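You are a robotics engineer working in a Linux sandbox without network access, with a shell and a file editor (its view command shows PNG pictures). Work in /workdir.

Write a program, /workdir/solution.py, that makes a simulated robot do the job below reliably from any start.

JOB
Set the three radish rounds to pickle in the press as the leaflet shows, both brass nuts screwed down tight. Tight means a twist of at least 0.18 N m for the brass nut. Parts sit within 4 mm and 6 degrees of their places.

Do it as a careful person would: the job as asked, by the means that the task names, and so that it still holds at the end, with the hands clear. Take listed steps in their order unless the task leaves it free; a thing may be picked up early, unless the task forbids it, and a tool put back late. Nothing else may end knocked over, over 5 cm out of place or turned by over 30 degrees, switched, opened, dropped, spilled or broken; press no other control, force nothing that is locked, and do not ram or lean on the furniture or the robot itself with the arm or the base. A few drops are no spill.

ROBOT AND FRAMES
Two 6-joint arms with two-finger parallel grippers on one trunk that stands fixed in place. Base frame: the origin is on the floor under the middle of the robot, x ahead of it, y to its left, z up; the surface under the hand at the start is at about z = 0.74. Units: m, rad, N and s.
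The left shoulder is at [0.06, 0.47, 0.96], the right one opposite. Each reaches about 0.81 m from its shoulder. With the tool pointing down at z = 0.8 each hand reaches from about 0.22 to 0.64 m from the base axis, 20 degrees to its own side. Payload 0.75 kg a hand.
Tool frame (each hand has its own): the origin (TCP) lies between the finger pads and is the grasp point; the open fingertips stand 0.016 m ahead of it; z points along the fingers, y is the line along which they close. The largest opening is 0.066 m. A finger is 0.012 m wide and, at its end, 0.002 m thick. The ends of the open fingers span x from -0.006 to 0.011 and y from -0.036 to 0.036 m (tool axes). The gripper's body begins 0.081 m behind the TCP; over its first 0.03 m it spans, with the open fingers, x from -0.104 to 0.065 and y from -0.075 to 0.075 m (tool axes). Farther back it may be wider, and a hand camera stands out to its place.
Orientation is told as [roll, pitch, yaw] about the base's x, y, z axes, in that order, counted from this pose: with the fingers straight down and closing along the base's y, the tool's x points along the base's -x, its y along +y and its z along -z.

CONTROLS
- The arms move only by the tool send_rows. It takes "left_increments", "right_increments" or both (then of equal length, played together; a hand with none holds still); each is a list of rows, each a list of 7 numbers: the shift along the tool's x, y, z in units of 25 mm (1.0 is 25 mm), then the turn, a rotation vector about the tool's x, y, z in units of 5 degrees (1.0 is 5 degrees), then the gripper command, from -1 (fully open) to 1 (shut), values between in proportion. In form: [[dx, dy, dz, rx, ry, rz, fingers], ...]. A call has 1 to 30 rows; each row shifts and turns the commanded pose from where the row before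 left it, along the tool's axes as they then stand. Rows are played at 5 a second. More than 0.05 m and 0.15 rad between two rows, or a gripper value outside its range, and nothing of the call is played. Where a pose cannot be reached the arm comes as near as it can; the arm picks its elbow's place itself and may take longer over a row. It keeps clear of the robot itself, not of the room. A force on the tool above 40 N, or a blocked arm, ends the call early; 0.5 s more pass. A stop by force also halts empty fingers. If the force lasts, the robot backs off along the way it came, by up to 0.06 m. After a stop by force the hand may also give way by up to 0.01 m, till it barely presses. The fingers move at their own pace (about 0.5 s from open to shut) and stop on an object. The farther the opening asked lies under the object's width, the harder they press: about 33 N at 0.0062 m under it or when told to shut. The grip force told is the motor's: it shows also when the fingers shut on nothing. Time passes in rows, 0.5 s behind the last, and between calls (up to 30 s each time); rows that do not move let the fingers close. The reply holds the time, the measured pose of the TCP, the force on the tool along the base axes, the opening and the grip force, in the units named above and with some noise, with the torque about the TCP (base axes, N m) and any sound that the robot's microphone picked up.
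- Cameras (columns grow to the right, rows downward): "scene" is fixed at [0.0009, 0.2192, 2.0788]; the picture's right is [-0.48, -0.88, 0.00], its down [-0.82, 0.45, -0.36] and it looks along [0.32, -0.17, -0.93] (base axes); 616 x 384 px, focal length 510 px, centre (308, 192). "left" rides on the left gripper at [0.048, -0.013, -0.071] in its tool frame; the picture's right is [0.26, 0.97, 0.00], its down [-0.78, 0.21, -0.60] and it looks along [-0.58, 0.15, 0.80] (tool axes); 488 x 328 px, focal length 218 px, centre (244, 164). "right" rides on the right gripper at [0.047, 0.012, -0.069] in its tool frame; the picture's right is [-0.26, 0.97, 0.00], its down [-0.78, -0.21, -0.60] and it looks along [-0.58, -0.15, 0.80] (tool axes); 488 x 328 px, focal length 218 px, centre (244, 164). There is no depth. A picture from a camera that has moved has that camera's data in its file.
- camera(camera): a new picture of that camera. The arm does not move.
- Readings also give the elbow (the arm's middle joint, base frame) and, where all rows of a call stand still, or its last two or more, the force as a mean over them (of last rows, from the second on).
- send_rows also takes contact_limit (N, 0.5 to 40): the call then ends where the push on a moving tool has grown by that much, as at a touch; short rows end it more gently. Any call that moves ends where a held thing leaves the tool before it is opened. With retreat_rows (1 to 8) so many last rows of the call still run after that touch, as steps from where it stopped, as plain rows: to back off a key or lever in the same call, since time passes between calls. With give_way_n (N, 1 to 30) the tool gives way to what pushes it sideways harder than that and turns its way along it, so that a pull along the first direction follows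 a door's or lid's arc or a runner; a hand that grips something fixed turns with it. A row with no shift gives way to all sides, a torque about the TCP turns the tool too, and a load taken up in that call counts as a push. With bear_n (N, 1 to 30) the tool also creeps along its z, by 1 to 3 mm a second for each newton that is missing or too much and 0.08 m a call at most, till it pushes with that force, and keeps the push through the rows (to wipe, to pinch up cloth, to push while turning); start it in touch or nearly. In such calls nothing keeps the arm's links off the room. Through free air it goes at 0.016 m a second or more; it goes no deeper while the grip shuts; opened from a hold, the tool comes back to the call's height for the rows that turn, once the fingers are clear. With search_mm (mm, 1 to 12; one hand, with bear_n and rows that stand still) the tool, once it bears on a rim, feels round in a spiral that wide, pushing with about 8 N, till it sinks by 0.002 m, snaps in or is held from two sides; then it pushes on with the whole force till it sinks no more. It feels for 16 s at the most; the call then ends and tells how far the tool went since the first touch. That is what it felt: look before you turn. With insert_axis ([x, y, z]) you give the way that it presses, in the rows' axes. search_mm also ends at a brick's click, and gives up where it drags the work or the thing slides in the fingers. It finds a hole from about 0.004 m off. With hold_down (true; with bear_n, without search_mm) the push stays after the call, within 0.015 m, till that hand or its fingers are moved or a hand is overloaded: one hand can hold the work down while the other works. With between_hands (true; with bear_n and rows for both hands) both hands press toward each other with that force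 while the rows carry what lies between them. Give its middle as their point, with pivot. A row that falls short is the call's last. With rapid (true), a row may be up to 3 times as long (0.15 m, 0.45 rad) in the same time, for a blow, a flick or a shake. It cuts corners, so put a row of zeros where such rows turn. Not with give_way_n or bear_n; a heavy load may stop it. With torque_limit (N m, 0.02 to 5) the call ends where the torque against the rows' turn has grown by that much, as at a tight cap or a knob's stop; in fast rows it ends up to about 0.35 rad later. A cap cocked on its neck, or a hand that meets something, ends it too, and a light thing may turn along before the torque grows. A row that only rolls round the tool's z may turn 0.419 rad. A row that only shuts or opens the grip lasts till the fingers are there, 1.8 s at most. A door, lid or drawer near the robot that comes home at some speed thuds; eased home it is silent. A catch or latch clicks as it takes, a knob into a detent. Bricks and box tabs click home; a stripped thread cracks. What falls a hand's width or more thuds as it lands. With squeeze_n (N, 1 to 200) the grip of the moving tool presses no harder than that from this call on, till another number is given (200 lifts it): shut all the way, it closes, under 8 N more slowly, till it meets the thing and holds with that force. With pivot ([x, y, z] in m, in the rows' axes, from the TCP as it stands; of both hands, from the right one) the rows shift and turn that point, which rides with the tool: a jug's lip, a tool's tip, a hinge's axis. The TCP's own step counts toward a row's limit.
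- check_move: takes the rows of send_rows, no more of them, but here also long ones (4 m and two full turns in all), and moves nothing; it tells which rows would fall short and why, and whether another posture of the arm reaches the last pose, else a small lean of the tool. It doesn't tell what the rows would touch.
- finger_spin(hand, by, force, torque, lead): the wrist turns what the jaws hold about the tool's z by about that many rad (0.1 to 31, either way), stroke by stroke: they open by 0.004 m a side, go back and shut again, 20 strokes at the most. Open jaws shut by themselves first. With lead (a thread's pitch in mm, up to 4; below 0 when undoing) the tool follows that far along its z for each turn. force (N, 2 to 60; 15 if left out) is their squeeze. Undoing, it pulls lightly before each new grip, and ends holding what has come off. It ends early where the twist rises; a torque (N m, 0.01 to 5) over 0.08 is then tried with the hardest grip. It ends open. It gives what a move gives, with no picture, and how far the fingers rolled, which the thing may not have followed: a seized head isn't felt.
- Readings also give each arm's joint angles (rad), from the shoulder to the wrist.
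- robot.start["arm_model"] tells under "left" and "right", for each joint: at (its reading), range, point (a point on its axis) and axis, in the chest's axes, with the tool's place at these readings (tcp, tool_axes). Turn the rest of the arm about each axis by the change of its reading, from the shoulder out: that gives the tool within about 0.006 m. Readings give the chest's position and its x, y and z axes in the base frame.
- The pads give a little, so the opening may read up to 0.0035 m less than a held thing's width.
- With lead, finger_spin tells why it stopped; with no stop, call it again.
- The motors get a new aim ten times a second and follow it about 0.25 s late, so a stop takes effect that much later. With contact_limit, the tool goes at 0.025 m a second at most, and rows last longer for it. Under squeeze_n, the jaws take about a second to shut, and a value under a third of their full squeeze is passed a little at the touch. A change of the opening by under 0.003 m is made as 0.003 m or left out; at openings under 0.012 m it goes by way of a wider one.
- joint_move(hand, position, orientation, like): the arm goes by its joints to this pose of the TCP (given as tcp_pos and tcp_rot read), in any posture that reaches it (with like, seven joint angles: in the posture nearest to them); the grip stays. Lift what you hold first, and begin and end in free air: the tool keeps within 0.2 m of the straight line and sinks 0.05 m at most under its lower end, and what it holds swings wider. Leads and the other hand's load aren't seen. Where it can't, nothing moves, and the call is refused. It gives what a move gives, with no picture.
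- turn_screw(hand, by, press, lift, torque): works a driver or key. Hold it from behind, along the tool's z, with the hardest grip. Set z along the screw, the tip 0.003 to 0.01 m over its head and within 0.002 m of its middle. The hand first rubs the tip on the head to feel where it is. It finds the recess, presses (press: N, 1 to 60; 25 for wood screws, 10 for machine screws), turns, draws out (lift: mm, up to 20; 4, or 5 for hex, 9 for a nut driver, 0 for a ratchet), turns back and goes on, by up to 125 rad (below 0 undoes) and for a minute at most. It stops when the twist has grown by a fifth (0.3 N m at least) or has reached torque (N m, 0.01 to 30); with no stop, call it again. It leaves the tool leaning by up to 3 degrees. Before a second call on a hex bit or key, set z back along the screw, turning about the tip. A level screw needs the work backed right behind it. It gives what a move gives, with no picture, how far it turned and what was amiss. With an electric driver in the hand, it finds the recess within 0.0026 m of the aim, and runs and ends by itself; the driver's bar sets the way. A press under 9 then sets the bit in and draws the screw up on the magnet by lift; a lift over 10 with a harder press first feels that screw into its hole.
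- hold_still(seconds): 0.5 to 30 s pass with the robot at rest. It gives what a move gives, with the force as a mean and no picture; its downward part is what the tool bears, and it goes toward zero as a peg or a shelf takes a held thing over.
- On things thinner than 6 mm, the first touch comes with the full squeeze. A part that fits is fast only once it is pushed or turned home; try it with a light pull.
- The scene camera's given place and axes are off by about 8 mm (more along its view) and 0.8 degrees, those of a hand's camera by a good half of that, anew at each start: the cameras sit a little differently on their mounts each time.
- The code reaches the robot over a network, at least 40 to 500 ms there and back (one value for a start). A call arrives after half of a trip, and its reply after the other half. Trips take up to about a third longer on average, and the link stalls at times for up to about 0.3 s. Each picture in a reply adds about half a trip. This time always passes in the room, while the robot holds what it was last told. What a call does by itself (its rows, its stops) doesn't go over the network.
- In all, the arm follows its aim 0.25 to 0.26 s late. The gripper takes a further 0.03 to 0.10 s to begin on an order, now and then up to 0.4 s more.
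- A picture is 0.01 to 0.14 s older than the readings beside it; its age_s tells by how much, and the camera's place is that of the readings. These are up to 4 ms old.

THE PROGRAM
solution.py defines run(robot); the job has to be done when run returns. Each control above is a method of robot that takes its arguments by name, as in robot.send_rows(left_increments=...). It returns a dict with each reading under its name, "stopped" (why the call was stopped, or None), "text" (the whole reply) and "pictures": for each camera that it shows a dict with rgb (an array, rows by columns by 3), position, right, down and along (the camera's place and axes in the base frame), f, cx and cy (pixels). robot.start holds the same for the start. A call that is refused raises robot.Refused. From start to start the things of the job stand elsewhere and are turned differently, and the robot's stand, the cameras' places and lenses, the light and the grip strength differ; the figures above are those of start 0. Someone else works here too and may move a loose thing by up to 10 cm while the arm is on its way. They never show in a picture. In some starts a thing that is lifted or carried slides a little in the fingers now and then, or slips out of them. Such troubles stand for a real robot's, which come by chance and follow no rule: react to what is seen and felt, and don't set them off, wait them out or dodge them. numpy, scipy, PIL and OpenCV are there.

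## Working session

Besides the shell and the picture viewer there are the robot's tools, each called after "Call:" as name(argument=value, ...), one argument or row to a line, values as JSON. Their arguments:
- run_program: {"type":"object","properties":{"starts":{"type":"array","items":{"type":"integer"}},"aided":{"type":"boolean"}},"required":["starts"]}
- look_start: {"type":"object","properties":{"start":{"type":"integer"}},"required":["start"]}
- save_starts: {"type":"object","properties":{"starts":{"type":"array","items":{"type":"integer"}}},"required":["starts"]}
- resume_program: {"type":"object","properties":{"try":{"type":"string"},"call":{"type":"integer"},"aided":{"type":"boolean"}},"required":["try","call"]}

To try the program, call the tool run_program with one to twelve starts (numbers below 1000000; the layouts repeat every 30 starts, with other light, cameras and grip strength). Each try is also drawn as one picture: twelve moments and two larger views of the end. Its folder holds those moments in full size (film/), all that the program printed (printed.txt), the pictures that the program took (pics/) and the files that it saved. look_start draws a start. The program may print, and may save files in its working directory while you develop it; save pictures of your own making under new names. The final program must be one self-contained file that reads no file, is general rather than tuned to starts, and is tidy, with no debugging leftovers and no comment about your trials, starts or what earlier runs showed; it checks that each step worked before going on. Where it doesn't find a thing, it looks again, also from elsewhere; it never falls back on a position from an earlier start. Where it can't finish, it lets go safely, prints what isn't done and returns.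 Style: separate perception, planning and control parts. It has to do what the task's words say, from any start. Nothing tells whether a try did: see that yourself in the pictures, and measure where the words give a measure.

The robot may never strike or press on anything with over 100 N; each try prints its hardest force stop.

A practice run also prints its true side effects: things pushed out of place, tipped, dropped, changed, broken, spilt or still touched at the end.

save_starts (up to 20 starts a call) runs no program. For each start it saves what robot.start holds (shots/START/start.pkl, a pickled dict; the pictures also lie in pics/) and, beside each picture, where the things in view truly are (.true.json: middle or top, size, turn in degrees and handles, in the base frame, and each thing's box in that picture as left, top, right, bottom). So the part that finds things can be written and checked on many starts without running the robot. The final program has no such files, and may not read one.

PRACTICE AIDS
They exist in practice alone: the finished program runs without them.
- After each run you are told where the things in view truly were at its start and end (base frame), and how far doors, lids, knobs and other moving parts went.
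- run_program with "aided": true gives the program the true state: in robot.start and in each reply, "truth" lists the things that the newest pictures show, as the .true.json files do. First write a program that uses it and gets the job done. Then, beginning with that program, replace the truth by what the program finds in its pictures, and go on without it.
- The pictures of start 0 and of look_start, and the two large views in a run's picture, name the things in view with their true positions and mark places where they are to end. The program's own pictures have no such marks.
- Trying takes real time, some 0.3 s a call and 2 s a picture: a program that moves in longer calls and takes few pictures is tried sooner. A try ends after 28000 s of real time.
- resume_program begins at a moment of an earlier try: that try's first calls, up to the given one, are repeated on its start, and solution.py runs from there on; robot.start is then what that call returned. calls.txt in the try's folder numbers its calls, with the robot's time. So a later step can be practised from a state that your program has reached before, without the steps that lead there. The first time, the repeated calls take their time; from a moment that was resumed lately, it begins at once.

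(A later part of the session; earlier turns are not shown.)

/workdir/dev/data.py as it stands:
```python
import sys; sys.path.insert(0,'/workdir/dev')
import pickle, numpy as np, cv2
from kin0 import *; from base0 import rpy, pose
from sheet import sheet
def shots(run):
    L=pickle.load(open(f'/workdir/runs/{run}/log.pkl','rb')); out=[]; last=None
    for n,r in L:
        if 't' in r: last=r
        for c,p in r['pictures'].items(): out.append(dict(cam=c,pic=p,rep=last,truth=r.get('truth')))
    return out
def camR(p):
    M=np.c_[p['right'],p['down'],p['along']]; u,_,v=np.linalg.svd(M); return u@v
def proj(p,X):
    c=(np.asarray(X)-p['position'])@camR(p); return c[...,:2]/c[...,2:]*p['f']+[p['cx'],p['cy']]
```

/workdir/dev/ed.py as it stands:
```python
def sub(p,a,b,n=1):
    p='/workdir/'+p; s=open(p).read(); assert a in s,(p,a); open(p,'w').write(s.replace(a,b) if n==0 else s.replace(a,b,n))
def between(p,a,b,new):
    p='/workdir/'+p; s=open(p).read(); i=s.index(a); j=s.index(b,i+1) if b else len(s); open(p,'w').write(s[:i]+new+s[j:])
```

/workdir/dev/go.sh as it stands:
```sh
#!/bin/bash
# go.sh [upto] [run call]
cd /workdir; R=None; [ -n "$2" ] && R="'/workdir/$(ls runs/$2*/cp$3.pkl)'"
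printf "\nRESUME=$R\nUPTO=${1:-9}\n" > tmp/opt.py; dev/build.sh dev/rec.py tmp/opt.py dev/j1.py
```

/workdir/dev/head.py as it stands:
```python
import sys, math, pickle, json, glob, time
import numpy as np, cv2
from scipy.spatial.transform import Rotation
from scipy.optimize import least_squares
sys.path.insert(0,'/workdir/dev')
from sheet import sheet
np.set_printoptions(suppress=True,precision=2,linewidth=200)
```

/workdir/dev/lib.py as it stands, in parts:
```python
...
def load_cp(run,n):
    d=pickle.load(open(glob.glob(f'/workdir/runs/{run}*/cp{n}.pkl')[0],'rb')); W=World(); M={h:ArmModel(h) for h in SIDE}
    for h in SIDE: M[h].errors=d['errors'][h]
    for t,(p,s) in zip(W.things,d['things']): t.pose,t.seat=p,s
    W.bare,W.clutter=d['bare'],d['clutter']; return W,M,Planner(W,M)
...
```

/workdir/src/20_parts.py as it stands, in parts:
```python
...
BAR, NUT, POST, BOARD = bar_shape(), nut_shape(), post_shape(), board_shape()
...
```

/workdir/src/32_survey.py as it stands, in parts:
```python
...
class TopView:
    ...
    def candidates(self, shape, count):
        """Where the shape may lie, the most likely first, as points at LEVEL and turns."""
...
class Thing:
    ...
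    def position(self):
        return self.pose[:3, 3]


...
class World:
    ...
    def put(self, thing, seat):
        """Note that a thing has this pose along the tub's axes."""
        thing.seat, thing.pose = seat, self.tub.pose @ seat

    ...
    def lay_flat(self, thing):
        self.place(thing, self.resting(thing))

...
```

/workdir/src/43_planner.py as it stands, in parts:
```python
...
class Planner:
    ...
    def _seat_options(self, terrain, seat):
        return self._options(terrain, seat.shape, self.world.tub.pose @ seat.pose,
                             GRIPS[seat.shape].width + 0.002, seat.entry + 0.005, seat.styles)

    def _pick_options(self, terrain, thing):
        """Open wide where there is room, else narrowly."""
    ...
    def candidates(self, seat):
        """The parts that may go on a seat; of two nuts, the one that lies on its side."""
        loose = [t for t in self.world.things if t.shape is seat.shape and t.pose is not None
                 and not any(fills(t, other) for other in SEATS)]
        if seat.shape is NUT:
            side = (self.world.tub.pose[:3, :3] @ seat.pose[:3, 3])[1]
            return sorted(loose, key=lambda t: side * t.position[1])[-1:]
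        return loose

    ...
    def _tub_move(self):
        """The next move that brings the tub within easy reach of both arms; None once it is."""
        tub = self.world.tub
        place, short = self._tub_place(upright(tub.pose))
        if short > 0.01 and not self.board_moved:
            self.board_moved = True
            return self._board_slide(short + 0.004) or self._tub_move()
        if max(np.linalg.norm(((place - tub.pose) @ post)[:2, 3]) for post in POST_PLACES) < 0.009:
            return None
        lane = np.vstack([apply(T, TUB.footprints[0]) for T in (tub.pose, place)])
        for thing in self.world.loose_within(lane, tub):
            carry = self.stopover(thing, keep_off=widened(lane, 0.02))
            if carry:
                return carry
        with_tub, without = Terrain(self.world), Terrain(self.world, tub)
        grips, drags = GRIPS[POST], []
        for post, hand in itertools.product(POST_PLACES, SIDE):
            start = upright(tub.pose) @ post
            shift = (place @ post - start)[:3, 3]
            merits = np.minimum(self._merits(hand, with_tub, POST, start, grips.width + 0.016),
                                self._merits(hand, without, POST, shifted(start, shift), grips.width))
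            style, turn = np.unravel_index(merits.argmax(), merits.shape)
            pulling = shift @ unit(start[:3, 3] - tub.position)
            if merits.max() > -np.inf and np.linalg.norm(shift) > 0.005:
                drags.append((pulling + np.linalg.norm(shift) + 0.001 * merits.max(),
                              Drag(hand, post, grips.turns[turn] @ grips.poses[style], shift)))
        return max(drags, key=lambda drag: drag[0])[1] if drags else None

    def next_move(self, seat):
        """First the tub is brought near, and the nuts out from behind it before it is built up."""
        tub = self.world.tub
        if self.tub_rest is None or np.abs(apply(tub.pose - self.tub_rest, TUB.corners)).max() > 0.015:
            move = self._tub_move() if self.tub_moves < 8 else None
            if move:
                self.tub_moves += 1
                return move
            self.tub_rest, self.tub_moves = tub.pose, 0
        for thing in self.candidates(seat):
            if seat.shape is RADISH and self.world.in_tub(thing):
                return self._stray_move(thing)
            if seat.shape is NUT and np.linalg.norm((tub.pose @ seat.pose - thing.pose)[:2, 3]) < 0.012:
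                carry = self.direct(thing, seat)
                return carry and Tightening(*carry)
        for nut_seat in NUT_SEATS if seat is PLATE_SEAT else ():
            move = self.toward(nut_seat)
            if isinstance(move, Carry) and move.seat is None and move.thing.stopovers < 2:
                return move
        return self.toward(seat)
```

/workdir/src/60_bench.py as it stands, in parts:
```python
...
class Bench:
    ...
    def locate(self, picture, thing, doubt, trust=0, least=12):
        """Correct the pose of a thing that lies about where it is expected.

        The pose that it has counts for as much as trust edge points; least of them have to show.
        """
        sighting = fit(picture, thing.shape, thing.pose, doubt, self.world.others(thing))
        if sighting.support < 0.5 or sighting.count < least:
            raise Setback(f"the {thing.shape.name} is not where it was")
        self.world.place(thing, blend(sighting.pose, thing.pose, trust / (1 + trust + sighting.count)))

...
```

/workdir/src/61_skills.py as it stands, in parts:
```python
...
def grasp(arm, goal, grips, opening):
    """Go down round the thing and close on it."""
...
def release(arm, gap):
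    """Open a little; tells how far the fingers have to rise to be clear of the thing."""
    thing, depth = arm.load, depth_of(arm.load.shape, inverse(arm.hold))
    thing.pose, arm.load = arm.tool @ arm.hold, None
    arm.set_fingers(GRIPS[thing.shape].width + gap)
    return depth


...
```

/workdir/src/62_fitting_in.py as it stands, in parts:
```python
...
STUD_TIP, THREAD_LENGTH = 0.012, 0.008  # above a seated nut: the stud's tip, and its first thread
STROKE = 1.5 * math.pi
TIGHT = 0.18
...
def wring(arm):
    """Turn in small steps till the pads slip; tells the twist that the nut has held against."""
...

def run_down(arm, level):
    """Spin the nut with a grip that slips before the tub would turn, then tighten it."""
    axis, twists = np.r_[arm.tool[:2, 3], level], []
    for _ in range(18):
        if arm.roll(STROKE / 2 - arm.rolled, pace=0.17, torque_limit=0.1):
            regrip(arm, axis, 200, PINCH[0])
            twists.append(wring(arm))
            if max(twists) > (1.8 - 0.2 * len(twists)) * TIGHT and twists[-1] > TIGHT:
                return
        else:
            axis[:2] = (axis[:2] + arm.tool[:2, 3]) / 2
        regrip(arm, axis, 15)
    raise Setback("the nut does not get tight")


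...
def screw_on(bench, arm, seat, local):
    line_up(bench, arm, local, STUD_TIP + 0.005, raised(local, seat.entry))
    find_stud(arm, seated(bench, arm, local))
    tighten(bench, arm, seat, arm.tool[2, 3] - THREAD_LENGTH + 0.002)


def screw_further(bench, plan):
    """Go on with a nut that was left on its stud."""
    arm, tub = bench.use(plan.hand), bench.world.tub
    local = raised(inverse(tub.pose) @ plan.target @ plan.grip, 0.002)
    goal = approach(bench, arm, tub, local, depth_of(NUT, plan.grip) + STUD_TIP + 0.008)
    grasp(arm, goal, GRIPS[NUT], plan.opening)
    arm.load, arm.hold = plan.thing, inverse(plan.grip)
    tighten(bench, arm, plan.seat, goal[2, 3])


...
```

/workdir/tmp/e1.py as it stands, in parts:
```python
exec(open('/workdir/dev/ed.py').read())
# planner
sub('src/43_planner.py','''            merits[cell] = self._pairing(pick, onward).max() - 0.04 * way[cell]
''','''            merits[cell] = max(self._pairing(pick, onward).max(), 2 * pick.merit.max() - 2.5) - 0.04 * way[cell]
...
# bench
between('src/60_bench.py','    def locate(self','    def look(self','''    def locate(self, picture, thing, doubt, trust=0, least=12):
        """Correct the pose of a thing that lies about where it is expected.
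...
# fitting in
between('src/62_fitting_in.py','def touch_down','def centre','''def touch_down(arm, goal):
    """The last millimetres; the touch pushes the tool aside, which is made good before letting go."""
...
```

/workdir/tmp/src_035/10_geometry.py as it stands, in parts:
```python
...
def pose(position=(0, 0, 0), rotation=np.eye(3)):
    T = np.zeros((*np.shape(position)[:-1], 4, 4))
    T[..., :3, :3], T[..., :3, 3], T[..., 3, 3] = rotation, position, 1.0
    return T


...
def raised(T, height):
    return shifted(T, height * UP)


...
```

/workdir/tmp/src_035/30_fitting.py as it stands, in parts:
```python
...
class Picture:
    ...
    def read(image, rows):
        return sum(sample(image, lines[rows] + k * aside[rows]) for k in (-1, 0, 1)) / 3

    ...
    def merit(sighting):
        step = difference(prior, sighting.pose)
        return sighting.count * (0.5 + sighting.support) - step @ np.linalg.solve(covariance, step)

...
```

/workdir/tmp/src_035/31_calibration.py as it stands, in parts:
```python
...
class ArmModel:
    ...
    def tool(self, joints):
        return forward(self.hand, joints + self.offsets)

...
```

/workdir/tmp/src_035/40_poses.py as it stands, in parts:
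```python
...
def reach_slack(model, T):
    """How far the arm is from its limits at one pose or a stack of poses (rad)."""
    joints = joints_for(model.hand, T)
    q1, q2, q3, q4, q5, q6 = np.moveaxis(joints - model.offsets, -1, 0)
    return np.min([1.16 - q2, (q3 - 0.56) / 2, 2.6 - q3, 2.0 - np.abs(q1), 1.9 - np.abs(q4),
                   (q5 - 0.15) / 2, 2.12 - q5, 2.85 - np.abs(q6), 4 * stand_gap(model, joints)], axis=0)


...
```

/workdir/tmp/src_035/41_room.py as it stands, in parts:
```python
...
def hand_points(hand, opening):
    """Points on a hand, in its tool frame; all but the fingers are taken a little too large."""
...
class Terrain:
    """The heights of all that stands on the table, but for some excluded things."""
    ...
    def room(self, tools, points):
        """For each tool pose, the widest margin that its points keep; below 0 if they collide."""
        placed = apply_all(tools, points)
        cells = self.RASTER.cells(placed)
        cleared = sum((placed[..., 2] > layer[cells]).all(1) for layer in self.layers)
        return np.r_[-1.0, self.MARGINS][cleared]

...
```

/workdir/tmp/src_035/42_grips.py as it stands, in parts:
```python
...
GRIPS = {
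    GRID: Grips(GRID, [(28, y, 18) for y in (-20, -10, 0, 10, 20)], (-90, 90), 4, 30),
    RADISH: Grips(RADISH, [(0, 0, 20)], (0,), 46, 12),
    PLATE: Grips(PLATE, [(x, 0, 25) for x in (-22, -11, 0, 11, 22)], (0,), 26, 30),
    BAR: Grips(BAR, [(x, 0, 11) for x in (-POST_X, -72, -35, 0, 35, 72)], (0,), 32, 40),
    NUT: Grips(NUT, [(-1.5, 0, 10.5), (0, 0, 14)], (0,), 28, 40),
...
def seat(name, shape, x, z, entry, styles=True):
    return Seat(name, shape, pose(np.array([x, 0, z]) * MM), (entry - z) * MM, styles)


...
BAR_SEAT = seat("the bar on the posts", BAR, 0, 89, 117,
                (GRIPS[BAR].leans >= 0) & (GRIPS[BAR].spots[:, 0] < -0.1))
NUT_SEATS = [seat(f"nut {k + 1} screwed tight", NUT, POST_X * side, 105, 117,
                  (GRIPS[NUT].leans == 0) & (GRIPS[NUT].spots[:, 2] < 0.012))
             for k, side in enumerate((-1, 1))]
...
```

```bash
cd /workdir && cat dev/trace.py; python dev/trace.py 036_start0 614 641 | cut -c1-220; awk '/CARRY nut/{c++} c>=3' runs/036_start0/dev.txt | cut -c1-230 | head -32
```

```text
exec(open('/workdir/dev/lib.py').read())
def trace(run,a,b):
    d=pickle.load(open(glob.glob(f'/workdir/runs/{run}*/log.pkl')[0],'rb')); off=d.get('offset',0); cmd={h:read_pose(d['log'][0][2],h) for h in SIDE}; last={}
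    for n,(name,kw,rep) in enumerate(d['log']):
        n+=off
        for h in SIDE:
            if name=='joint_move' and kw['hand']==h: cmd[h]=pose(kw['position'],Rotation.from_euler('xyz',kw['orientation']).as_matrix()@POINTING_DOWN)
            elif name=='send_rows' and h+'_increments' in kw:
                for r in kw[h+'_increments']: cmd[h]=nudged(cmd[h],np.r_[np.array(r[:3])*.025,np.radians(r[3:6])*5])
            elif not(name=='finger_spin' and kw['hand']==h): continue
            if rep.get('stopped'): cmd[h]=read_pose(rep,h)
            q=joints_for(h,read_pose(rep,h)); c=joints_for(h,cmd[h]); T=forward(h,q+d['errors'][h][:6])
            if a<=n<=b and h in last: print(n,h[0],len(kw.get(h+'_increments',[])),'daim',((c-last[h][0])*1e3).round().astype(int),'dq',((q-last[h][1])*1e3).round().astype(int),'lag',((c-q)*1e3).round().astype(int),(T[:3,3]*1e3).round(1),'F',np.round(rep[h+'_ft_force']).astype(int),rep['stopped'] or '')
            last[h]=(c,q)
if __name__=='__main__': trace(sys.argv[1],int(sys.argv[2]),int(sys.argv[3]))
614 l 2 daim [ 1  7 -6  7 -1 -6] dq [ 1  0 -3  8  6  6] lag [ 1 -1 -1  1 -3 -9] [479.9 100.3 862.3] F [-4  4  0] 
615 l 1 daim [0 0 0 0 0 0] dq [ 1  2 -4  2  0 -1] lag [ 0 -2  3 -1 -3 -8] [479.7  98.9 862.6] F [ 1 -1  3] 
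616 l 28 daim [    0     0     0     0     0 -4702] dq [   -4     3     1    -4    -2 -4692] lag [  4  -5   2   3  -1 -19] [481.6 101.3 860.7] F [-2  1  0] 
617 l 1 daim [0 0 0 0 0 0] dq [ 0  1 -2 -1  0 -3] lag [  3  -6   4   4  -1 -15] [481.8 101.  860.7] F [0 1 0] 
618 l 12 daim [   0    0    0    0    0 4705] dq [   5   -2    5    3   -3 4685] lag [-2 -5 -1  1  2  5] [479.2  98.6 860.2] F [ 1 -2 -1] 
619 l 2 daim [  3   4 -14 -16  10  -3] dq [  0   1  -3 -12   6   8] lag [  2  -2 -13  -3   5  -6] [480.3 101.  860.3] F [-1  1 -1] 
620 l 2 daim [  0   1  -3   0   3 -10] dq [  0  -1 -11  -1  10  -6] lag [ 1  0 -5 -2 -2 -9] [481.1 100.5 864.1] F [-4  3 -1] 
621 l 2 daim [ 0 -1 15  0 -6  4] dq [ 1  0  2 -1 -6  1] lag [ 1 -1  7 -1 -3 -6] [481.4 100.  863.7] F [0 0 0] 
622 l 2 daim [ 0  0  2 -3 -2  1] dq [ 0 -1  2 -3 -1  1] lag [ 2  0  8 -1 -4 -7] [481.7 100.8 863.5] F [-1  1  0] 
623 l 1 daim [0 0 0 0 0 0] dq [ 3  1  1  0  1 -1] lag [-1 -1  7 -1 -5 -6] [480.2  99.8 862.8] F [-4  3  0] 
624 l 28 daim [    0     0     0     0     0 -4695] dq [   -2    -3     9    -4    -8 -4682] lag [  1   2  -2   4   3 -19] [481.3 101.5 861.9] F [-2  3 -1] 
625 l 1 daim [0 0 0 0 0 0] dq [ 0  0  0  1  1 -4] lag [  1   2  -2   3   3 -15] [481.2 101.5 861.9] F [-1  1  0] 
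626 l 12 daim [   0    0    0    0    0 4703] dq [   1    1   -7    3    3 4688] lag [0 0 5 0 0 1] [481.3 100.  863.2] F [-1  2  1] 
627 l 1 daim [0 0 0 0 0 0] dq [ 1  1  2  2 -2  5] lag [-1  0  3 -2  2 -4] [480.4  99.5 862.1] F [ 1 -2  0] 
628 l 28 daim [    0     0     0     0     0 -4702] dq [   -3     0     3    -5    -2 -4687] lag [  1  -1   0   4   4 -19] [481.8 101.5 861.1] F [-1  0  0] 
629 l 1 daim [0 0 0 0 0 0] dq [ 0 -1  1  0 -1 -5] lag [  1   0  -1   4   4 -14] [481.7 101.5 861.1] F [-1  2  0] 
630 l 12 daim [   0    0    0    0    0 4703] dq [   0    1   -3    4    6 4686] lag [ 1 -1  2 -1 -2  2] [480.7 101.2 861.4] F [ 0 -1  0] 
631 l 1 daim [0 0 0 0 0 0] dq [ 1 -1  1  1 -2  9] lag [ 0  0  1 -2  1 -7] [480.2 100.4 861.6] F [ 1 -1  0] 
632 l 28 daim [    0     0     0     0     0 -4705] dq [   -1     3    -3    -4     2 -4694] lag [  1  -3   4   2  -2 -18] [481.1 101.3 860.8] F [0 0 1] 
633 l 1 daim [0 0 0 0 0 0] dq [ 0 -1  2  1  1 -5] lag [  1  -2   2   2  -3 -12] [480.7 101.7 860.8] F [0 0 0] 
634 l 12 daim [   0    0    0    0    0 4707] dq [  40   -1    2   23   -5 4688] lag [-39  -2   0 -21   3   7] [462.9  81.3 860.6] F [-5 -3 -3] 
635 l 2 daim [ -8   1   0  10  -4 -59] dq [ -2   0  -1   2   0 -42] lag [-45  -1   1 -13  -2 -10] [463.6  81.8 860.9] F [-3 -4  2] 
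636 l 2 daim [-5  0 -1 -4  1  3] dq [ 0  0  0 -1 -1 -2] lag [-51  -1   0 -17   0  -5] [463.8  81.8 860.9] F [-6 -2  0] 
637 l 2 daim [-5  0  0 -4  0  0] dq [ 0 -1  1  1 -1  0] lag [-56   0  -1 -21   1  -5] [463.8  81.8 861. ] F [-7 -3 -1] 
638 l 2 daim [-5 -1  1 -4 -1  0] dq [ 0  0  0  0  0 -2] lag [-61  -1   0 -25   0  -2] [463.9  81.9 861. ] F [-6 -4 -1] 
639 l 1 daim [0 0 0 0 0 0] dq [-32  -1   3 -13  -3   2] lag [-29   1  -3 -13   4  -4] [477.9  96.8 861. ] F [-5 -2  3] 
640 l 1 daim [0 0 0 0 0 0] dq [19 -5 -5 11 12  1] lag [-47   6   2 -24  -8  -5] [468.7  87.9 865.2] F [-4  1  2] 
641 l 1 daim [0 0 0 0 0 0] dq [  3  -1   1  -1 -11   1] lag [-51   7   1 -23   3  -6] [469.1  85.3 865.4] F [ 0 -4  5] 
[552 954s] CARRY nut left lean 0 merit 4.5 [286.  -52.6] -> nut 2 screwed tight
[557 968s]    fit nut 0.83/52 [ 1.8  0.3 -2.6] [-0.1 -0.   0.6] err [ 8.1  3.9 -3.8] yaw 0.0 tilt 0.1/0
[558 970s]    settle l 0 [2.3 0.  4.7]  
[559 970s]    fit nut 0.90/56 [ 0.4 -0.  -0.3] [ 0. -0.  0.] err [ 8.3  4.1 -4.2] yaw 0.0 tilt 0.1/0
[560 972s]    fingers 44 -> 43.9 0.1
[560 972s]    settle l 0 [1.8 0.  5.4]  
[563 975s]    descend l 3 [ 0.2 -2.2  2.2]   1.0/1 0.7/2 0.2/0
[564 976s]    fingers 0 -> 27.7 33.4
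[567 979s]    fit nut 0.82/44 [ 0.2  0.6 -0.3] [ 0. -0. -0.] err [ 8.3  4.5 -5.4] yaw 0.0 tilt 0.5/1
[567 979s]    fit nut 0.83/44 [ 0.3  0.7 -0.7] [ 0. -0. -0.] err [ 8.3  4.6 -5.8] yaw 0.0 tilt 0.5/1
[570 992s]    fit nut 0.80/42 [ 0.1 -0.2 -0.1] [-0.  0.  0.] err [ 5.8  2.9 -3.6] yaw 0.0 tilt 0.5/1
[570 992s]    fit nut 0.79/42 [ 0.1 -0.3 -0.2] [-0.  0. -0.] err [ 5.8  3.  -3.7] yaw 0.0 tilt 0.6/1
[570 992s]    fit nut 0.79/42 [ 0.1 -0.3 -0.2] [-0.   0.1 -0. ] err [ 5.7  3.  -3.7] yaw 0.0 tilt 0.6/1
[570 992s]    fit tub 0.91/86 [-0.9  2.1  2.5] [ 0.7 -0.6 -0.6] err [6.6 2.  2.2] yaw -0.6 tilt 0.9/0
[572 995s]    fit nut 0.81/43 [-0.2 -0.   0.1] [-0.  0. -0.] err [ 5.5  3.6 -3.6] yaw 0.0 tilt 0.9/1
[572 995s]    fit nut 0.81/43 [-0.5 -0.   0.5] [-0.  0. -0.] err [ 5.7  3.6 -3.3] yaw 0.0 tilt 0.9/1
[572 995s]    fit nut 0.77/41 [ 0.2  0.2 -0.6] [ 0.  0. -0.] err [ 5.1  3.6 -4.3] yaw 0.0 tilt 0.9/1
[572 995s]    fit tub 0.73/54 [ 1.9  0.8 -0.2] [-0.1  0.2  0.2] err [5.7 4.1 2. ] yaw -0.4 tilt 0.7/0
[574 997s]    settle l 2 [ 0.5 -0.4  1.2]  
[575 997s]    fit nut 0.73/39 [-0.1  0.1  0. ] [-0.  0. -0.] err [ 5.7  3.8 -3.5] yaw 0.0 tilt 0.7/1
[575 997s]    fit nut 0.75/40 [ 0.3  0.2 -0.5] [ 0.  0. -0.] err [ 5.3  3.7 -4.1] yaw 0.0 tilt 0.7/1
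[575 997s]    fit nut 0.74/39 [ 1.3  0.4 -2. ] [ 0. -0. -0.] err [ 4.2  3.8 -5.6] yaw 0.0 tilt 0.8/1
[575 997s]    fit tub 0.97/72 [-1.2 -0.7 -1. ] [-0.  -0.1 -0.1] err [6.4 2.8 1. ] yaw -0.5 tilt 0.8/0
[576 999s]    settle l 1 [ 0.4  0.4 -1.7]  
[576 999s]    settle l 0 [ 0.4  1.4 -1.7]  
[580 1003s]    descend l 4 [1.3 9.5 0.6] [0.1 0.1 0. ]  0.2/-1 2.1/5 2.3/9
[582 1006s]    settle l 0 [ 0.7 -1.3 -0.1]  
[586 1010s]    descend l 4 [ 1.   4.  -1.1] [-0.1  0.   0. ]  0.3/0 0.9/-0 0.9/5
[588 1013s]    fingers 40 -> 39.6 0.0
[590 1017s]    settle l 1 [ 0.4 -1.4 -1.5]  
[591 1019s]    fingers 0 -> 25.6 13.4
[592 1028s]    roll 4.71 moved [-3.2 -1.5 -0. ] q6 1.55 lag 0.001 F [0.0, -0.4, 0.0] M -0.12 open 25.6 | stopped in row 24 (left hand): the torque grew by the amount asked; the commanded pose is  [] | true [(array([   1., -108.,  
```

```bash
cd /workdir && cat dev/lib.py | head -40; grep -v "^\[[0-9]* [0-9]*s\]    " runs/036_start1/dev.txt | cut -c1-200 | head -30; grep -v "^\[[0-9]* [0-9]*s\]    " runs/036_start5/dev.txt | cut -c1-200 | sed -n 8,30p
```

```text
import os; os.environ.setdefault('OMP_NUM_THREADS','1')
exec(open('/workdir/dev/head.py').read())
for _f in sorted(glob.glob('/workdir/src/*.py')): exec(compile(open(_f).read(),_f,'exec'))
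from data import shots
def mkshot(s):
    h=s['cam']; return Shot(h,s['pic']['rgb'],told_lens(s['pic']),joints_for(h,read_pose(s['rep'],h)),s['rep'][h+'_opening'])
SH={'press tub':TUB,'drain grid':GRID,'radish round':RADISH,'pressing plate':PLATE,'cross bar':BAR,'brass nut':NUT,'small cutting board':BOARD}
def truth(things):
    return [(SH[t['name']],flat_pose(*t['centre'][:2],math.radians(t['yaw']),t['centre'][2]-t['size'][2]/2)) for t in things if t['name'] in SH]
def start_truth(s): return truth(json.load(open(f'/workdir/shots/{s%30}/pics/000_scene.true.json'))['things'])
def overlay(pic,items,z=1,im=None):
    if im is None:
        im=cv2.resize(np.ascontiguousarray(pic.rgb[:,:,::-1]).astype(np.uint8),None,fx=z,fy=z,interpolation=cv2.INTER_CUBIC)
    P=lambda u:tuple(np.round((u+.5)*z-.5).clip(-1e4,1e4).astype(int))
    for shape,T,m in items:
        for u in pic.project(T,shape.point[visible_edges(pic,shape,T,())[0]]): cv2.circle(im,P(u),0 if z<2 else 1,(0,0,255),-1)
        if m is not None:
            for u in m.pixel: cv2.circle(im,P(u),0 if z<2 else 1,(255,0,255) if shape is GRID else (0,255,0),-1)
    return im
def load_cp(run,n):
    d=pickle.load(open(glob.glob(f'/workdir/runs/{run}*/cp{n}.pkl')[0],'rb')); W=World(); M={h:ArmModel(h) for h in SIDE}
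    for h in SIDE: M[h].errors=d['errors'][h]
    for t,(p,s) in zip(W.things,d['things']): t.pose,t.seat=p,s
    W.bare,W.clutter=d['bare'],d['clutter']; return W,M,Planner(W,M)
np.set_printoptions(suppress=True,precision=2,linewidth=200)
[25 68s] surveyed [] [4, -1, 3, 6, 6, 3, 6, 6, 7, 4]
[25 68s] DRAG left [-40.7  13.7]
[44 102s] DRAG right [-34.9   1.8]
[69 146s] CARRY grid left lean -15 merit 4.3 [493.7 197.6] -> the grid in the tub
[111 235s]   SEAT est [0. 0. 0.] true [(array([-2. , -1. , 22.5]), 0)]
[111 235s] CARRY radish round left lean 15 merit 2.8 [342.6 193.2] -> a radish round in bay 2
[150 302s]   SEAT est [1.9 0.4 0.1] true [(array([ 1. , -1. , 27.5]), 0)]
[150 302s] CARRY radish round right lean -8 merit 4.1 [ 443.7 -247.5] -> a radish round in bay 1
[191 371s]   SEAT est [ 2.2 -0.4  0.1] true [(array([ 1. , -1. , 27.5]), 0), (array([-54. ,   0. ,  27.5]), 0)]
[191 371s] CARRY radish round right lean 0 merit 3.3 [ 320.7 -268.8] -> [375. -10.]
[218 419s] CARRY radish round left lean 0 merit 4.1 [377.6  -7.2] -> a radish round in bay 3
[263 498s]   SEAT est [-1.7  1.   0.2] true [(array([ 1. , -1. , 27.5]), 0), (array([55. ,  1. , 27.5]), 0), (array([-55. ,   0. ,  27.5]), 0)]
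[263 498s] CARRY nut right lean 0 merit 3.8 [303.3 -71.5] -> [285. -55.]
[291 548s] SLIDE plate left 33 [663.2  29.9] [-80. 120.]
[312 593s] CARRY plate left lean 25 merit 5.0 [583.2 147.5] -> the plate on the rounds
[348 656s]   SEAT est [0. 0. 0.] true [(array([-1., -1., 49.]), 0)]
[348 656s] SLIDE bar right 33 [ 678.8 -220. ] [-50. -10.]
[368 697s] CARRY bar right lean -15 merit 3.5 [ 628.3 -235.9] -> [ 630. -220.]
[394 738s] CARRY bar right lean 8 merit 4.2 [ 635.8 -219. ] -> the bar on the posts
[427 787s]   SEAT est [0. 0. 0.] true [(array([ 1.,  0., 90.]), 0)]
[427 787s] SETBACK no way is seen to get nut 1 screwed tight
[434 800s] SETBACK no way is seen to get nut 1 screwed tight
[435 800s] SETBACK no way is seen to get nut 1 screwed tight
[436 800s] SETBACK no way is seen to get nut 1 screwed tight
[437 800s] SETBACK no way is seen to get nut 1 screwed tight
[438 800s] SETBACK no way is seen to get nut 1 screwed tight
[438 800s] Traceback (most recent call last):
  File "solution.py", line 2342, in fill
    raise Setback(f"no way is seen to get {seat.name}")
<run_path>.Setback: no way is seen to get nut 1 screwed tight
[163 281s] CARRY radish round right lean 0 merit 2.9 [306.8 -38.4] -> a radish round in bay 1
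[207 349s]   SEAT est [ 1.2 -0.5  0.2] true [(array([-1. , -2. , 27.5]), 0), (array([-56. ,  -1. ,  27.5]), 0)]
[207 349s] CARRY radish round left lean 0 merit 4.1 [632.1 375.2] -> a radish round in bay 3
[251 425s]   SEAT est [ 0.2 -1.3  0.2] true [(array([-1. , -2. , 27.5]), 0), (array([56. , -1. , 27.5]), 0), (array([-56. ,  -1. ,  27.5]), 0)]
[251 425s] CARRY nut right lean 0 merit 3.8 [ 361.8 -102.7] -> [330. -40.]
[277 474s] SLIDE plate left 40 [631.4  49.5] [-30.  30.]
[296 514s] SLIDE plate left 20 [596.1  78.3] [  0. 130.]
[316 552s] SLIDE plate left 20 [605.8 208.4] [-30.  10.]
[334 584s] CARRY plate left lean -15 merit 5.1 [574.4 220.9] -> the plate on the rounds
[369 644s]   SEAT est [0. 0. 0.] true [(array([-2., -2., 49.]), 0)]
[369 644s] CARRY nut right lean -8 merit 3.8 [ 466.3 -173.9] -> [ 420. -160.]
[396 693s] SETBACK no way is seen to get the bar on the posts
[401 706s] CARRY bar right lean 25 merit 3.3 [ 603.2 -164.5] -> [600. -70.]
[427 746s] CARRY bar right lean 8 merit 4.2 [603.9 -68.2] -> the bar on the posts
[460 788s]   SEAT est [0. 0. 0.] true [(array([-0., -1., 90.]), 0)]
[460 788s] CARRY nut right lean 0 merit 3.9 [ 423.8 -153.9] -> nut 1 screwed tight
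[506 858s] wrung 0.08
[566 1005s] wrung 0.33
[569 1009s]   SEAT est [0. 0. 0.] true [(array([-108. ,   -0.1,  107.2]), 0)]
[569 1009s] CARRY nut left lean 0 merit 4.6 [331.2 -37.7] -> nut 2 screwed tight
[651 1192s] wrung 0.34
[654 1196s]   SEAT est [0. 0. 0.] true [(array([-108. ,   -0.1,  107.2]), 0), (array([108. ,  -0.9, 107.2]), 0)]
[661 1209s] END [('gri', [(array([-2. , -1. , 22.5]), 0)]), ('rad', []), ('pla', [(array([-2., -2., 49.]), 0)]), ('bar', [(array([-0., -1., 90.]), 0)]), ('nut', [(array([-108. ,   -0.1,  107.2]), 0), 
```

View /workdir/runs/036_start1/film.png

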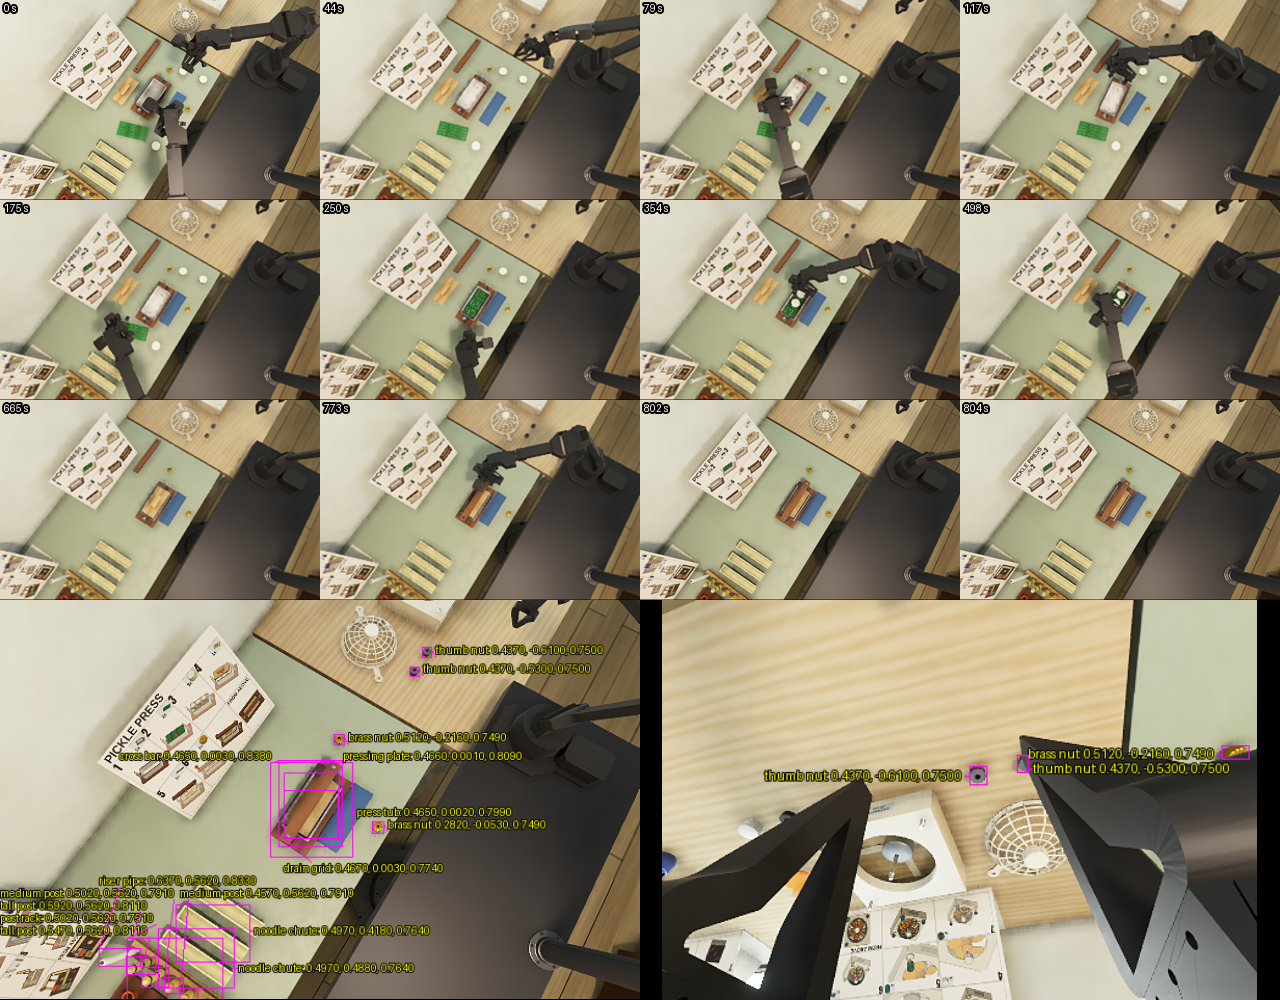

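```bash
cd /workdir && cat > tmp/t1.py <<'EOF'
exec(open('/workdir/dev/lib.py').read())
W,M,P=load_cp('036_start1',394)
W.put(W.bar,BAR_SEAT.pose)
print([n.position for n in W.nuts], W.tub.position)
s=NUT_SEATS[0]
for name,te in (('all',Terrain(W)),):
    print(P._seat_options(te,s).merit.max(1))
th=P.candidates(s)[0]; te=Terrain(W,th)
for o,op in P._pick_options(te,th): print(op,o.merit.max(1))
print(P.next_move(s))
g=GRIPS[NUT]; T=W.tub.pose@s.pose
tools=(T@g.turns)[None]@g.poses[s.styles][:,None]
print(reach_slack(M['right'],tools)); print(te.room(tools[0],hand_points('right',.030)))
print(T[2,3], W.tub.pose, te.heights.max())
EOF
python tmp/t1.py
```

```text
[array([ 0.52, -0.22,  0.74]), array([ 0.29, -0.05,  0.74])] [0.47 0.   0.74]
[-inf 2.18]
0.044 [-inf 2.57]
0.035 [-inf 1.97]
Carry(merit=np.float64(4.556366812959684), thing=<__main__.Thing object at 0x7f300f344350>, hand='right', grip=array([[-1.  ,  0.  ,  0.  ,  0.  ],
       [ 0.  ,  1.  ,  0.  ,  0.  ],
       [ 0.  ,  0.  , -1.  ,  0.02],
       [ 0.  ,  0.  ,  0.  ,  1.  ]]), turn=array([[-0.97, -0.26, -0.  ,  0.  ],
       [ 0.26, -0.97, -0.  ,  0.  ],
       [-0.  , -0.  ,  1.  ,  0.  ],
       [ 0.  ,  0.  ,  0.  ,  1.  ]]), opening=0.044, target=array([[-0.25,  0.97,  0.01,  0.47],
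       [-0.97, -0.25,  0.01, -0.1 ],
       [ 0.01, -0.  ,  1.  ,  0.85],
       [ 0.  ,  0.  ,  0.  ,  1.  ]]), seat=Seat(name='nut 1 screwed tight', shape=<__main__.Shape object at 0x7f2ff9f79130>, pose=array([[ 1.  ,  0.  ,  0.  , -0.11],
       [ 0.  ,  1.  ,  0.  ,  0.  ],
       [ 0.  ,  0.  ,  1.  ,  0.1 ],
       [ 0.  ,  0.  ,  0.  ,  1.  ]]), entry=0.012, styles=array([False, False, False, False, False,  True, False, False, False, False, False, False, False, False, False, False, False, False, False, False, False, False, False, False, False, False, False,
       False])))
[[ 0.2   0.2   0.2   0.2   0.21  0.21  0.21  0.16 -0.1  -0.22  0.04  0.21  0.21  0.21  0.21  0.2   0.2   0.2   0.2   0.2   0.2   0.2   0.2   0.2 ]]
[0.01 0.01 0.01 0.01 0.01 0.01 0.01 0.01 0.01 0.01 0.01 0.01 0.01 0.01 0.01 0.01 0.01 0.01 0.01 0.01 0.01 0.01 0.01 0.01]
0.8471727416262772 [[-0.01 -1.    0.01  0.47]
 [ 1.   -0.01  0.01  0.  ]
 [-0.01  0.01  1.    0.74]
 [ 0.    0.    0.    1.  ]] 0.92525
```

```bash
cd /workdir && cat > tmp/e2.py <<'EOF'
exec(open('/workdir/dev/ed.py').read())
sub('src/43_planner.py','''        tub = self.world.tub
        if self.tub_rest is None''','''        tub = self.world.tub
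        self.world.lay_flat(tub)
        if self.tub_rest is None''')
sub('src/43_planner.py','''            if seat.shape is NUT and np.linalg.norm((tub.pose @ seat.pose - thing.pose)[:2, 3]) < 0.012:
''','''            if seat.shape is NUT and thing.seat is not None:
''')
sub('src/43_planner.py','''of two nuts, the one that lies on its side."""''','''of two nuts, the one on the stud or on its side."""''')
sub('src/43_planner.py','''key=lambda t: side * t.position[1])[-1:]''','''key=lambda t: (t.seat is not None, side * t.position[1]))[-1:]''')
sub('src/43_planner.py','''        if short > 0.01 and not self.board_moved:''','''        if short > 0.01 and self.world.board.pose is not None and not self.board_moved:''')
sub('src/62_fitting_in.py','''    try:
        run_down(arm, level)
    except Setback:
        release(arm, 0.012)
        raise
''','''    nut = arm.load
    try:
        run_down(arm, level)
    except Setback:
        release(arm, 0.012)
        bench.world.put(nut, raised(seat.pose, THREAD_LENGTH))
        raise
''')
sub('src/62_fitting_in.py','arm.tool[2, 3] - THREAD_LENGTH + 0.002)','arm.tool[2, 3] - THREAD_LENGTH + TIP_GAP)')
sub('src/62_fitting_in.py','plan.target @ plan.grip, 0.002)','plan.target @ plan.grip, TIP_GAP)')
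sub('src/62_fitting_in.py','''STROKE =''','''TIP_GAP = 0.004  # the hand turns so much higher than it would hold a seated nut, to clear the bar
STROKE =''')
sub('src/62_fitting_in.py','''    grasp(arm, goal, GRIPS[NUT], plan.opening)
    arm.load''','''    plan.thing.seat = None
    grasp(arm, goal, GRIPS[NUT], plan.opening)
    arm.load''')
sub('src/60_bench.py','''        if sighting.support < 0.5 or sighting.count < least:
''','''        if sighting.support < 0.5 or sighting.count < least:
            thing.pose = thing.pose if thing is self.world.tub else None
''')
EOF
python tmp/e2.py; sed -n '/^def find_stud/,$p' src/62_fitting_in.py; grep -n "descend . [0-9]* " runs/03[56]*/dev.txt | grep -A0 "" | wc -l
```

```text
def find_stud(arm, goal):
    """Tap round the goal till the nut sinks onto the tip of its stud."""
    heights = []
    for offset in [*probes(0.003, 2), np.zeros(3)]:
        arm.settle(raised(shifted(goal, offset), STUD_TIP + 0.004), 0.001, 0.002)
        heights.append(arm.land(shifted(goal, offset), 0.005, beyond=0))
        if 0.003 < heights[-1] < max(max(heights) - 0.003, THREAD_LENGTH + 0.001):
            return
        rise(arm, 0.008)
    raise Setback("the nut does not go on its stud")


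def regrip(arm, axis, squeeze, on_pad=0.0):
    """Let go of the nut, turn the hand back and take hold again, so far along the pads."""
    arm.set_fingers(GRIPS[NUT].width + 0.012)
    arm.roll(-STROKE / 2 - arm.rolled)
    goal = pose(axis, tool_turn(yaw_of(arm.tool) + math.pi)) @ pose((-on_pad, 0, 0))
    arm.settle(goal, 0.0015, 0.0015, rounds=4)
    arm.set_fingers(0.0, squeeze_n=squeeze)
    if abs(arm.opening - GRIPS[NUT].width) > 0.004:
        raise Setback("the nut is not between the fingers")


def wring(arm):
    """Turn in small steps till the pads slip; tells the twist that the nut has held against."""
    start, twists, held = arm.tool, [], 0.0
    while len(twists) < 14 and held < 1.8 * TIGHT and arm.miss(start)[0] < 0.003:
        arm.roll(0.025)
        twists.append(arm.moment[2])
        held = max(held, sum(twists[-3:]) / 3)
    return held


def run_down(arm, level):
    """Spin the nut with a grip that slips before the tub would turn, then tighten it."""
    axis, twists = np.r_[arm.tool[:2, 3], level], []
    for _ in range(18):
        if arm.roll(STROKE / 2 - arm.rolled, pace=0.17, torque_limit=0.1):
            regrip(arm, axis, 200, PINCH[0])
            twists.append(wring(arm))
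            if max(twists) > (1.8 - 0.2 * len(twists)) * TIGHT and twists[-1] > TIGHT:
                return
        else:
            axis[:2] = (axis[:2] + arm.tool[:2, 3]) / 2
        regrip(arm, axis, 15)
    raise Setback("the nut does not get tight")


def tighten(bench, arm, seat, level):
    """A nut that may have taken the thread is never pulled up, whatever goes wrong."""
    nut = arm.load
    try:
        run_down(arm, level)
    except Setback:
        release(arm, 0.012)
        bench.world.put(nut, raised(seat.pose, THREAD_LENGTH))
        raise
    leave(bench, arm, seat, 0.012)


def screw_on(bench, arm, seat, local):
    line_up(bench, arm, local, STUD_TIP + 0.005, raised(local, seat.entry))
    find_stud(arm, seated(bench, arm, local))
    tighten(bench, arm, seat, arm.tool[2, 3] - THREAD_LENGTH + TIP_GAP)


def screw_further(bench, plan):
    """Go on with a nut that was left on its stud."""
    arm, tub = bench.use(plan.hand), bench.world.tub
    local = raised(inverse(tub.pose) @ plan.target @ plan.grip, TIP_GAP)
    goal = approach(bench, arm, tub, local, depth_of(NUT, plan.grip) + STUD_TIP + 0.008)
    plan.thing.seat = None
    grasp(arm, goal, GRIPS[NUT], plan.opening)
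    arm.load, arm.hold = plan.thing, inverse(plan.grip)
    tighten(bench, arm, plan.seat, goal[2, 3])


def install(bench, carry):
    """Pick a part up and put it in its seat."""
    tub, seat = bench.world.tub, carry.seat
    local = inverse(tub.pose) @ carry.target
    if seat.shape in BROAD:
        arm = bench.use(carry.hand)
        arm.set_fingers(FULL_OPENING)
        bench.look(arm, tub, raised(carry.target @ carry.grip, seat.entry), local)
    fitting = {BAR: put_on_posts, NUT: screw_on}.get(seat.shape, put_in_tub)
    fitting(bench, pick(bench, carry), seat, local)
308
```

```bash
cd /workdir && cat > tmp/e3.py <<'EOF'
exec(open('/workdir/dev/ed.py').read())
sub('src/62_fitting_in.py','''            twists.append(wring(arm))
            if max(twists) > (1.8 - 0.2 * len(twists)) * TIGHT and twists[-1] > TIGHT:
                return
''','''            twists = [twist for twist in (*twists, wring(arm)) if twist > TIGHT]
            if max(twists, default=0) > (1.8 - 0.2 * len(twists)) * TIGHT:
                return
''')
sub('src/62_fitting_in.py','''"""Spin the nut with a grip that slips before the tub would turn, then tighten it."""''',
'''"""Spin the nut with a grip that slips before the tub would turn, then tighten it.

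    The twist that is read includes friction, so a narrow pass has to be repeated.
    """''')
EOF
python tmp/e3.py; dev/go.sh 9
```

```text
2476 solution.py
```

Call:
run_program(
  starts=[1,2,4,6],
  aided=true,
)

```text
start 1: the program ran to its end; ended at 1130 s after 578 calls; force stops 0; side effects: none; picture: runs/037_start1/film.png
truly, at the start (base frame, m): radish round middle [0.34, 0.193, 0.751], turned 149.0 degrees; radish round middle [0.315, -0.268, 0.751], turned 99.0 degrees; radish round middle [0.438, -0.247, 0.751], turned -158.0 degrees; press tub middle [0.51, -0.022, 0.799], turned -91.0 degrees; drain grid middle [0.491, 0.197, 0.751], turned 19.0 degrees; pressing plate middle [0.657, 0.029, 0.76], turned -92.0 degrees; cross bar middle [0.673, -0.221, 0.748], turned -91.0 degrees; brass nut middle [0.299, -0.071, 0.749], turned -82.0 degrees; brass nut middle [0.512, -0.216, 0.749], turned 154.0 degrees; small cutting board middle [0.372, -0.03, 0.743], turned -90.0 degrees; noodle chute middle [0.497, 0.348, 0.764], turned 180.0 degrees; thumb nut middle [0.437, -0.53, 0.75], turned -90.0 degrees; noodle chute middle [0.497, 0.418, 0.764], turned 180.0 degrees
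truly, at the end (base frame, m): press tub middle [0.473, -0.015, 0.799], turned -89.0 degrees; drain grid middle [0.474, -0.016, 0.774], turned 91.0 degrees; pressing plate middle [0.475, -0.017, 0.809], turned -89.0 degrees; cross bar middle [0.474, -0.014, 0.838], turned -89.0 degrees; brass nut middle [0.472, 0.093, 0.855], turned -24.0 degrees; brass nut middle [0.475, -0.123, 0.855], turned 113.0 degrees; medium post middle [0.457, 0.562, 0.791], turned -90.0 degrees; thumb nut middle [0.437, -0.61, 0.75], turned -90.0 degrees; thumb nut middle [0.437, -0.53, 0.75], turned -90.0 degrees; medium post middle [0.502, 0.562, 0.791], turned -90.0 degrees; tall post middle [0.547, 0.562, 0.811], turned -90.0 degrees; post rack middle [0.502, 0.562, 0.751], turned -90.0 degrees; noodle chute middle [0.497, 0.488, 0.764], turned 180.0 degrees; tall post middle [0.592, 0.562, 0.811], turned -90.0 degrees; noodle chute middle [0.497, 0.418, 0.764], turned 180.0 degrees; riser pipe middle [0.637, 0.562, 0.833], turned -90.0 degrees

start 2: the program ran to its end; ended at 1070 s after 627 calls; force stops 0; side effects: none; picture: runs/037_start2/film.png
truly, at the start (base frame, m): radish round middle [0.312, -0.287, 0.751], turned -30.0 degrees; radish round middle [0.438, -0.32, 0.751], turned -4.0 degrees; radish round middle [0.366, 0.003, 0.757], turned -90.0 degrees; press tub middle [0.506, -0.014, 0.799], turned -93.0 degrees; drain grid middle [0.478, 0.27, 0.751], turned 2.0 degrees; pressing plate middle [0.634, -0.001, 0.76], turned -87.0 degrees; cross bar middle [0.561, -0.236, 0.748], turned 13.0 degrees; brass nut middle [0.398, -0.2, 0.749], turned 0.0 degrees; brass nut middle [0.667, -0.135, 0.749], turned 118.0 degrees; small cutting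 board middle [0.367, 0.077, 0.743], turned -90.0 degrees; noodle chute middle [0.497, 0.348, 0.764], turned -180.0 degrees; noodle chute middle [0.497, 0.418, 0.764], turned -180.0 degrees
truly, at the end (base frame, m): press tub middle [0.478, -0.012, 0.799], turned -91.0 degrees; pressing plate middle [0.479, -0.012, 0.809], turned -92.0 degrees; cross bar middle [0.478, -0.011, 0.838], turned 89.0 degrees; brass nut middle [0.475, -0.12, 0.855], turned -151.0 degrees; brass nut middle [0.48, 0.096, 0.855], turned 42.0 degrees; short post middle [0.367, 0.562, 0.771], turned -90.0 degrees; short post middle [0.412, 0.562, 0.771], turned -90.0 degrees; medium post middle [0.457, 0.562, 0.791], turned -90.0 degrees; thumb nut middle [0.437, -0.61, 0.75], turned -90.0 degrees; thumb nut middle [0.437, -0.53, 0.75], turned -90.0 degrees; medium post middle [0.502, 0.562, 0.791], turned -90.0 degrees; tall post middle [0.547, 0.562, 0.811], turned -90.0 degrees; post rack middle [0.502, 0.562, 0.751], turned -90.0 degrees; noodle chute middle [0.497, 0.488, 0.764], turned -180.0 degrees; noodle chute middle [0.497, 0.418, 0.764], turned -180.0 degrees; fan guard middle [0.607, -0.545, 0.774], turned -90.0 degrees
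Starting the step afresh: the right arm stopped short (stopped in row 27 (right hand): the held thing left the tool; the commanded pose is now the measured one).
Starting the step afresh: the radish round is not where it was.

start 4: the program ran to its end; ended at 1051 s after 632 calls; force stops 0; side effects: none; picture: runs/037_start4/film.png
truly, at the start (base frame, m): radish round middle [0.313, 0.151, 0.751], turned 137.0 degrees; radish round middle [0.342, -0.162, 0.751], turned -151.0 degrees; radish round middle [0.371, -0.057, 0.751], turned -73.0 degrees; press tub middle [0.491, 0.073, 0.799], turned -87.0 degrees; drain grid middle [0.41, 0.318, 0.751], turned -1.0 degrees; pressing plate middle [0.633, 0.171, 0.76], turned -72.0 degrees; cross bar middle [0.554, -0.099, 0.748], turned 6.0 degrees; brass nut middle [0.437, -0.206, 0.749], turned -113.0 degrees; brass nut middle [0.69, -0.188, 0.749], turned -116.0 degrees; small cutting board middle [0.372, 0.07, 0.743], turned -90.0 degrees; noodle chute middle [0.497, 0.448, 0.764], turned 180.0 degrees; noodle chute middle [0.497, 0.518, 0.764], turned 180.0 degrees; thumb nut middle [0.437, -0.43, 0.75], turned -90.0 degrees
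truly, at the end (base frame, m): press tub middle [0.49, 0.019, 0.799], turned -99.0 degrees; drain grid middle [0.49, 0.017, 0.774], turned -99.0 degrees; pressing plate middle [0.489, 0.016, 0.809], turned -100.0 degrees; cross bar middle [0.491, 0.019, 0.838], turned 81.0 degrees; brass nut middle [0.473, -0.088, 0.855], turned -53.0 degrees; brass nut middle [0.507, 0.125, 0.855], turned 141.0 degrees; short post middle [0.367, 0.662, 0.771], turned -90.0 degrees; short post middle [0.412, 0.662, 0.771], turned -90.0 degrees; medium post middle [0.457, 0.662, 0.791], turned -90.0 degrees; medium post middle [0.502, 0.662, 0.791], turned -90.0 degrees; thumb nut middle [0.437, -0.51, 0.75], turned -90.0 degrees; noodle chute middle [0.497, 0.588, 0.764], turned 180.0 degrees; tall post middle [0.547, 0.662, 0.811], turned -90.0 degrees; noodle chute middle [0.497, 0.518, 0.764], turned 180.0 degrees; post rack middle [0.502, 0.662, 0.751], turned -90.0 degrees; thumb nut middle [0.437, -0.43, 0.75], turned -90.0 degrees
Starting the step afresh: the radish round is not where it was.
Starting the step afresh: the nut is not between the fingers.

start 6: the program ran to its end; ended at 865 s after 512 calls; force stops 0; side effects: none; picture: runs/037_start6/film.png
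truly, at the start (base frame, m): radish round middle [0.428, 0.238, 0.751], turned -173.0 degrees; radish round middle [0.336, -0.194, 0.751], turned 62.0 degrees; radish round middle [0.345, 0.122, 0.751], turned 58.0 degrees; press tub middle [0.497, -0.03, 0.799], turned -90.0 degrees; drain grid middle [0.54, 0.212, 0.751], turned 101.0 degrees; pressing plate middle [0.632, -0.065, 0.76], turned -73.0 degrees; cross bar middle [0.542, -0.2, 0.748], turned -5.0 degrees; brass nut middle [0.52, -0.277, 0.749], turned 45.0 degrees; brass nut middle [0.588, -0.322, 0.749], turned -42.0 degrees; small cutting board middle [0.372, -0.03, 0.743], turned -90.0 degrees; noodle chute middle [0.497, 0.348, 0.764], turned 180.0 degrees; noodle chute middle [0.497, 0.418, 0.764], turned 180.0 degrees
truly, at the end (base frame, m): press tub middle [0.478, -0.011, 0.799], turned -88.0 degrees; pressing plate middle [0.478, -0.012, 0.809], turned -89.0 degrees; cross bar middle [0.479, -0.011, 0.838], turned 92.0 degrees; brass nut middle [0.378, -0.01, 0.755], turned 165.0 degrees; brass nut middle [0.493, -0.077, 0.855], turned -88.0 degrees; medium post middle [0.457, 0.562, 0.791], turned -90.0 degrees; thumb nut middle [0.437, -0.61, 0.75], turned -90.0 degrees; medium post middle [0.502, 0.562, 0.791], turned -90.0 degrees; thumb nut middle [0.437, -0.53, 0.75], turned -90.0 degrees; tall post middle [0.547, 0.562, 0.811], turned -90.0 degrees; post rack middle [0.502, 0.562, 0.751], turned -90.0 degrees; noodle chute middle [0.497, 0.488, 0.764], turned 180.0 degrees; tall post middle [0.592, 0.562, 0.811], turned -90.0 degrees; noodle chute middle [0.497, 0.418, 0.764], turned 180.0 degrees; riser pipe middle [0.637, 0.562, 0.833], turned -90.0 degrees; noodle chute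 middle [0.497, 0.348, 0.764], turned 180.0 degrees
Starting the step afresh: the right arm stopped short (stopped in row 9 (right hand): the held thing left the tool; the commanded pose is now the measured one).
Starting the step afresh: the nut is not between the fingers.
Starting the step afresh: the fingers did not close on the part.
Starting the step afresh: no way is seen to get nut 1 screwed tight.
Starting the step afresh: no way is seen to get nut 1 screwed tight.
```

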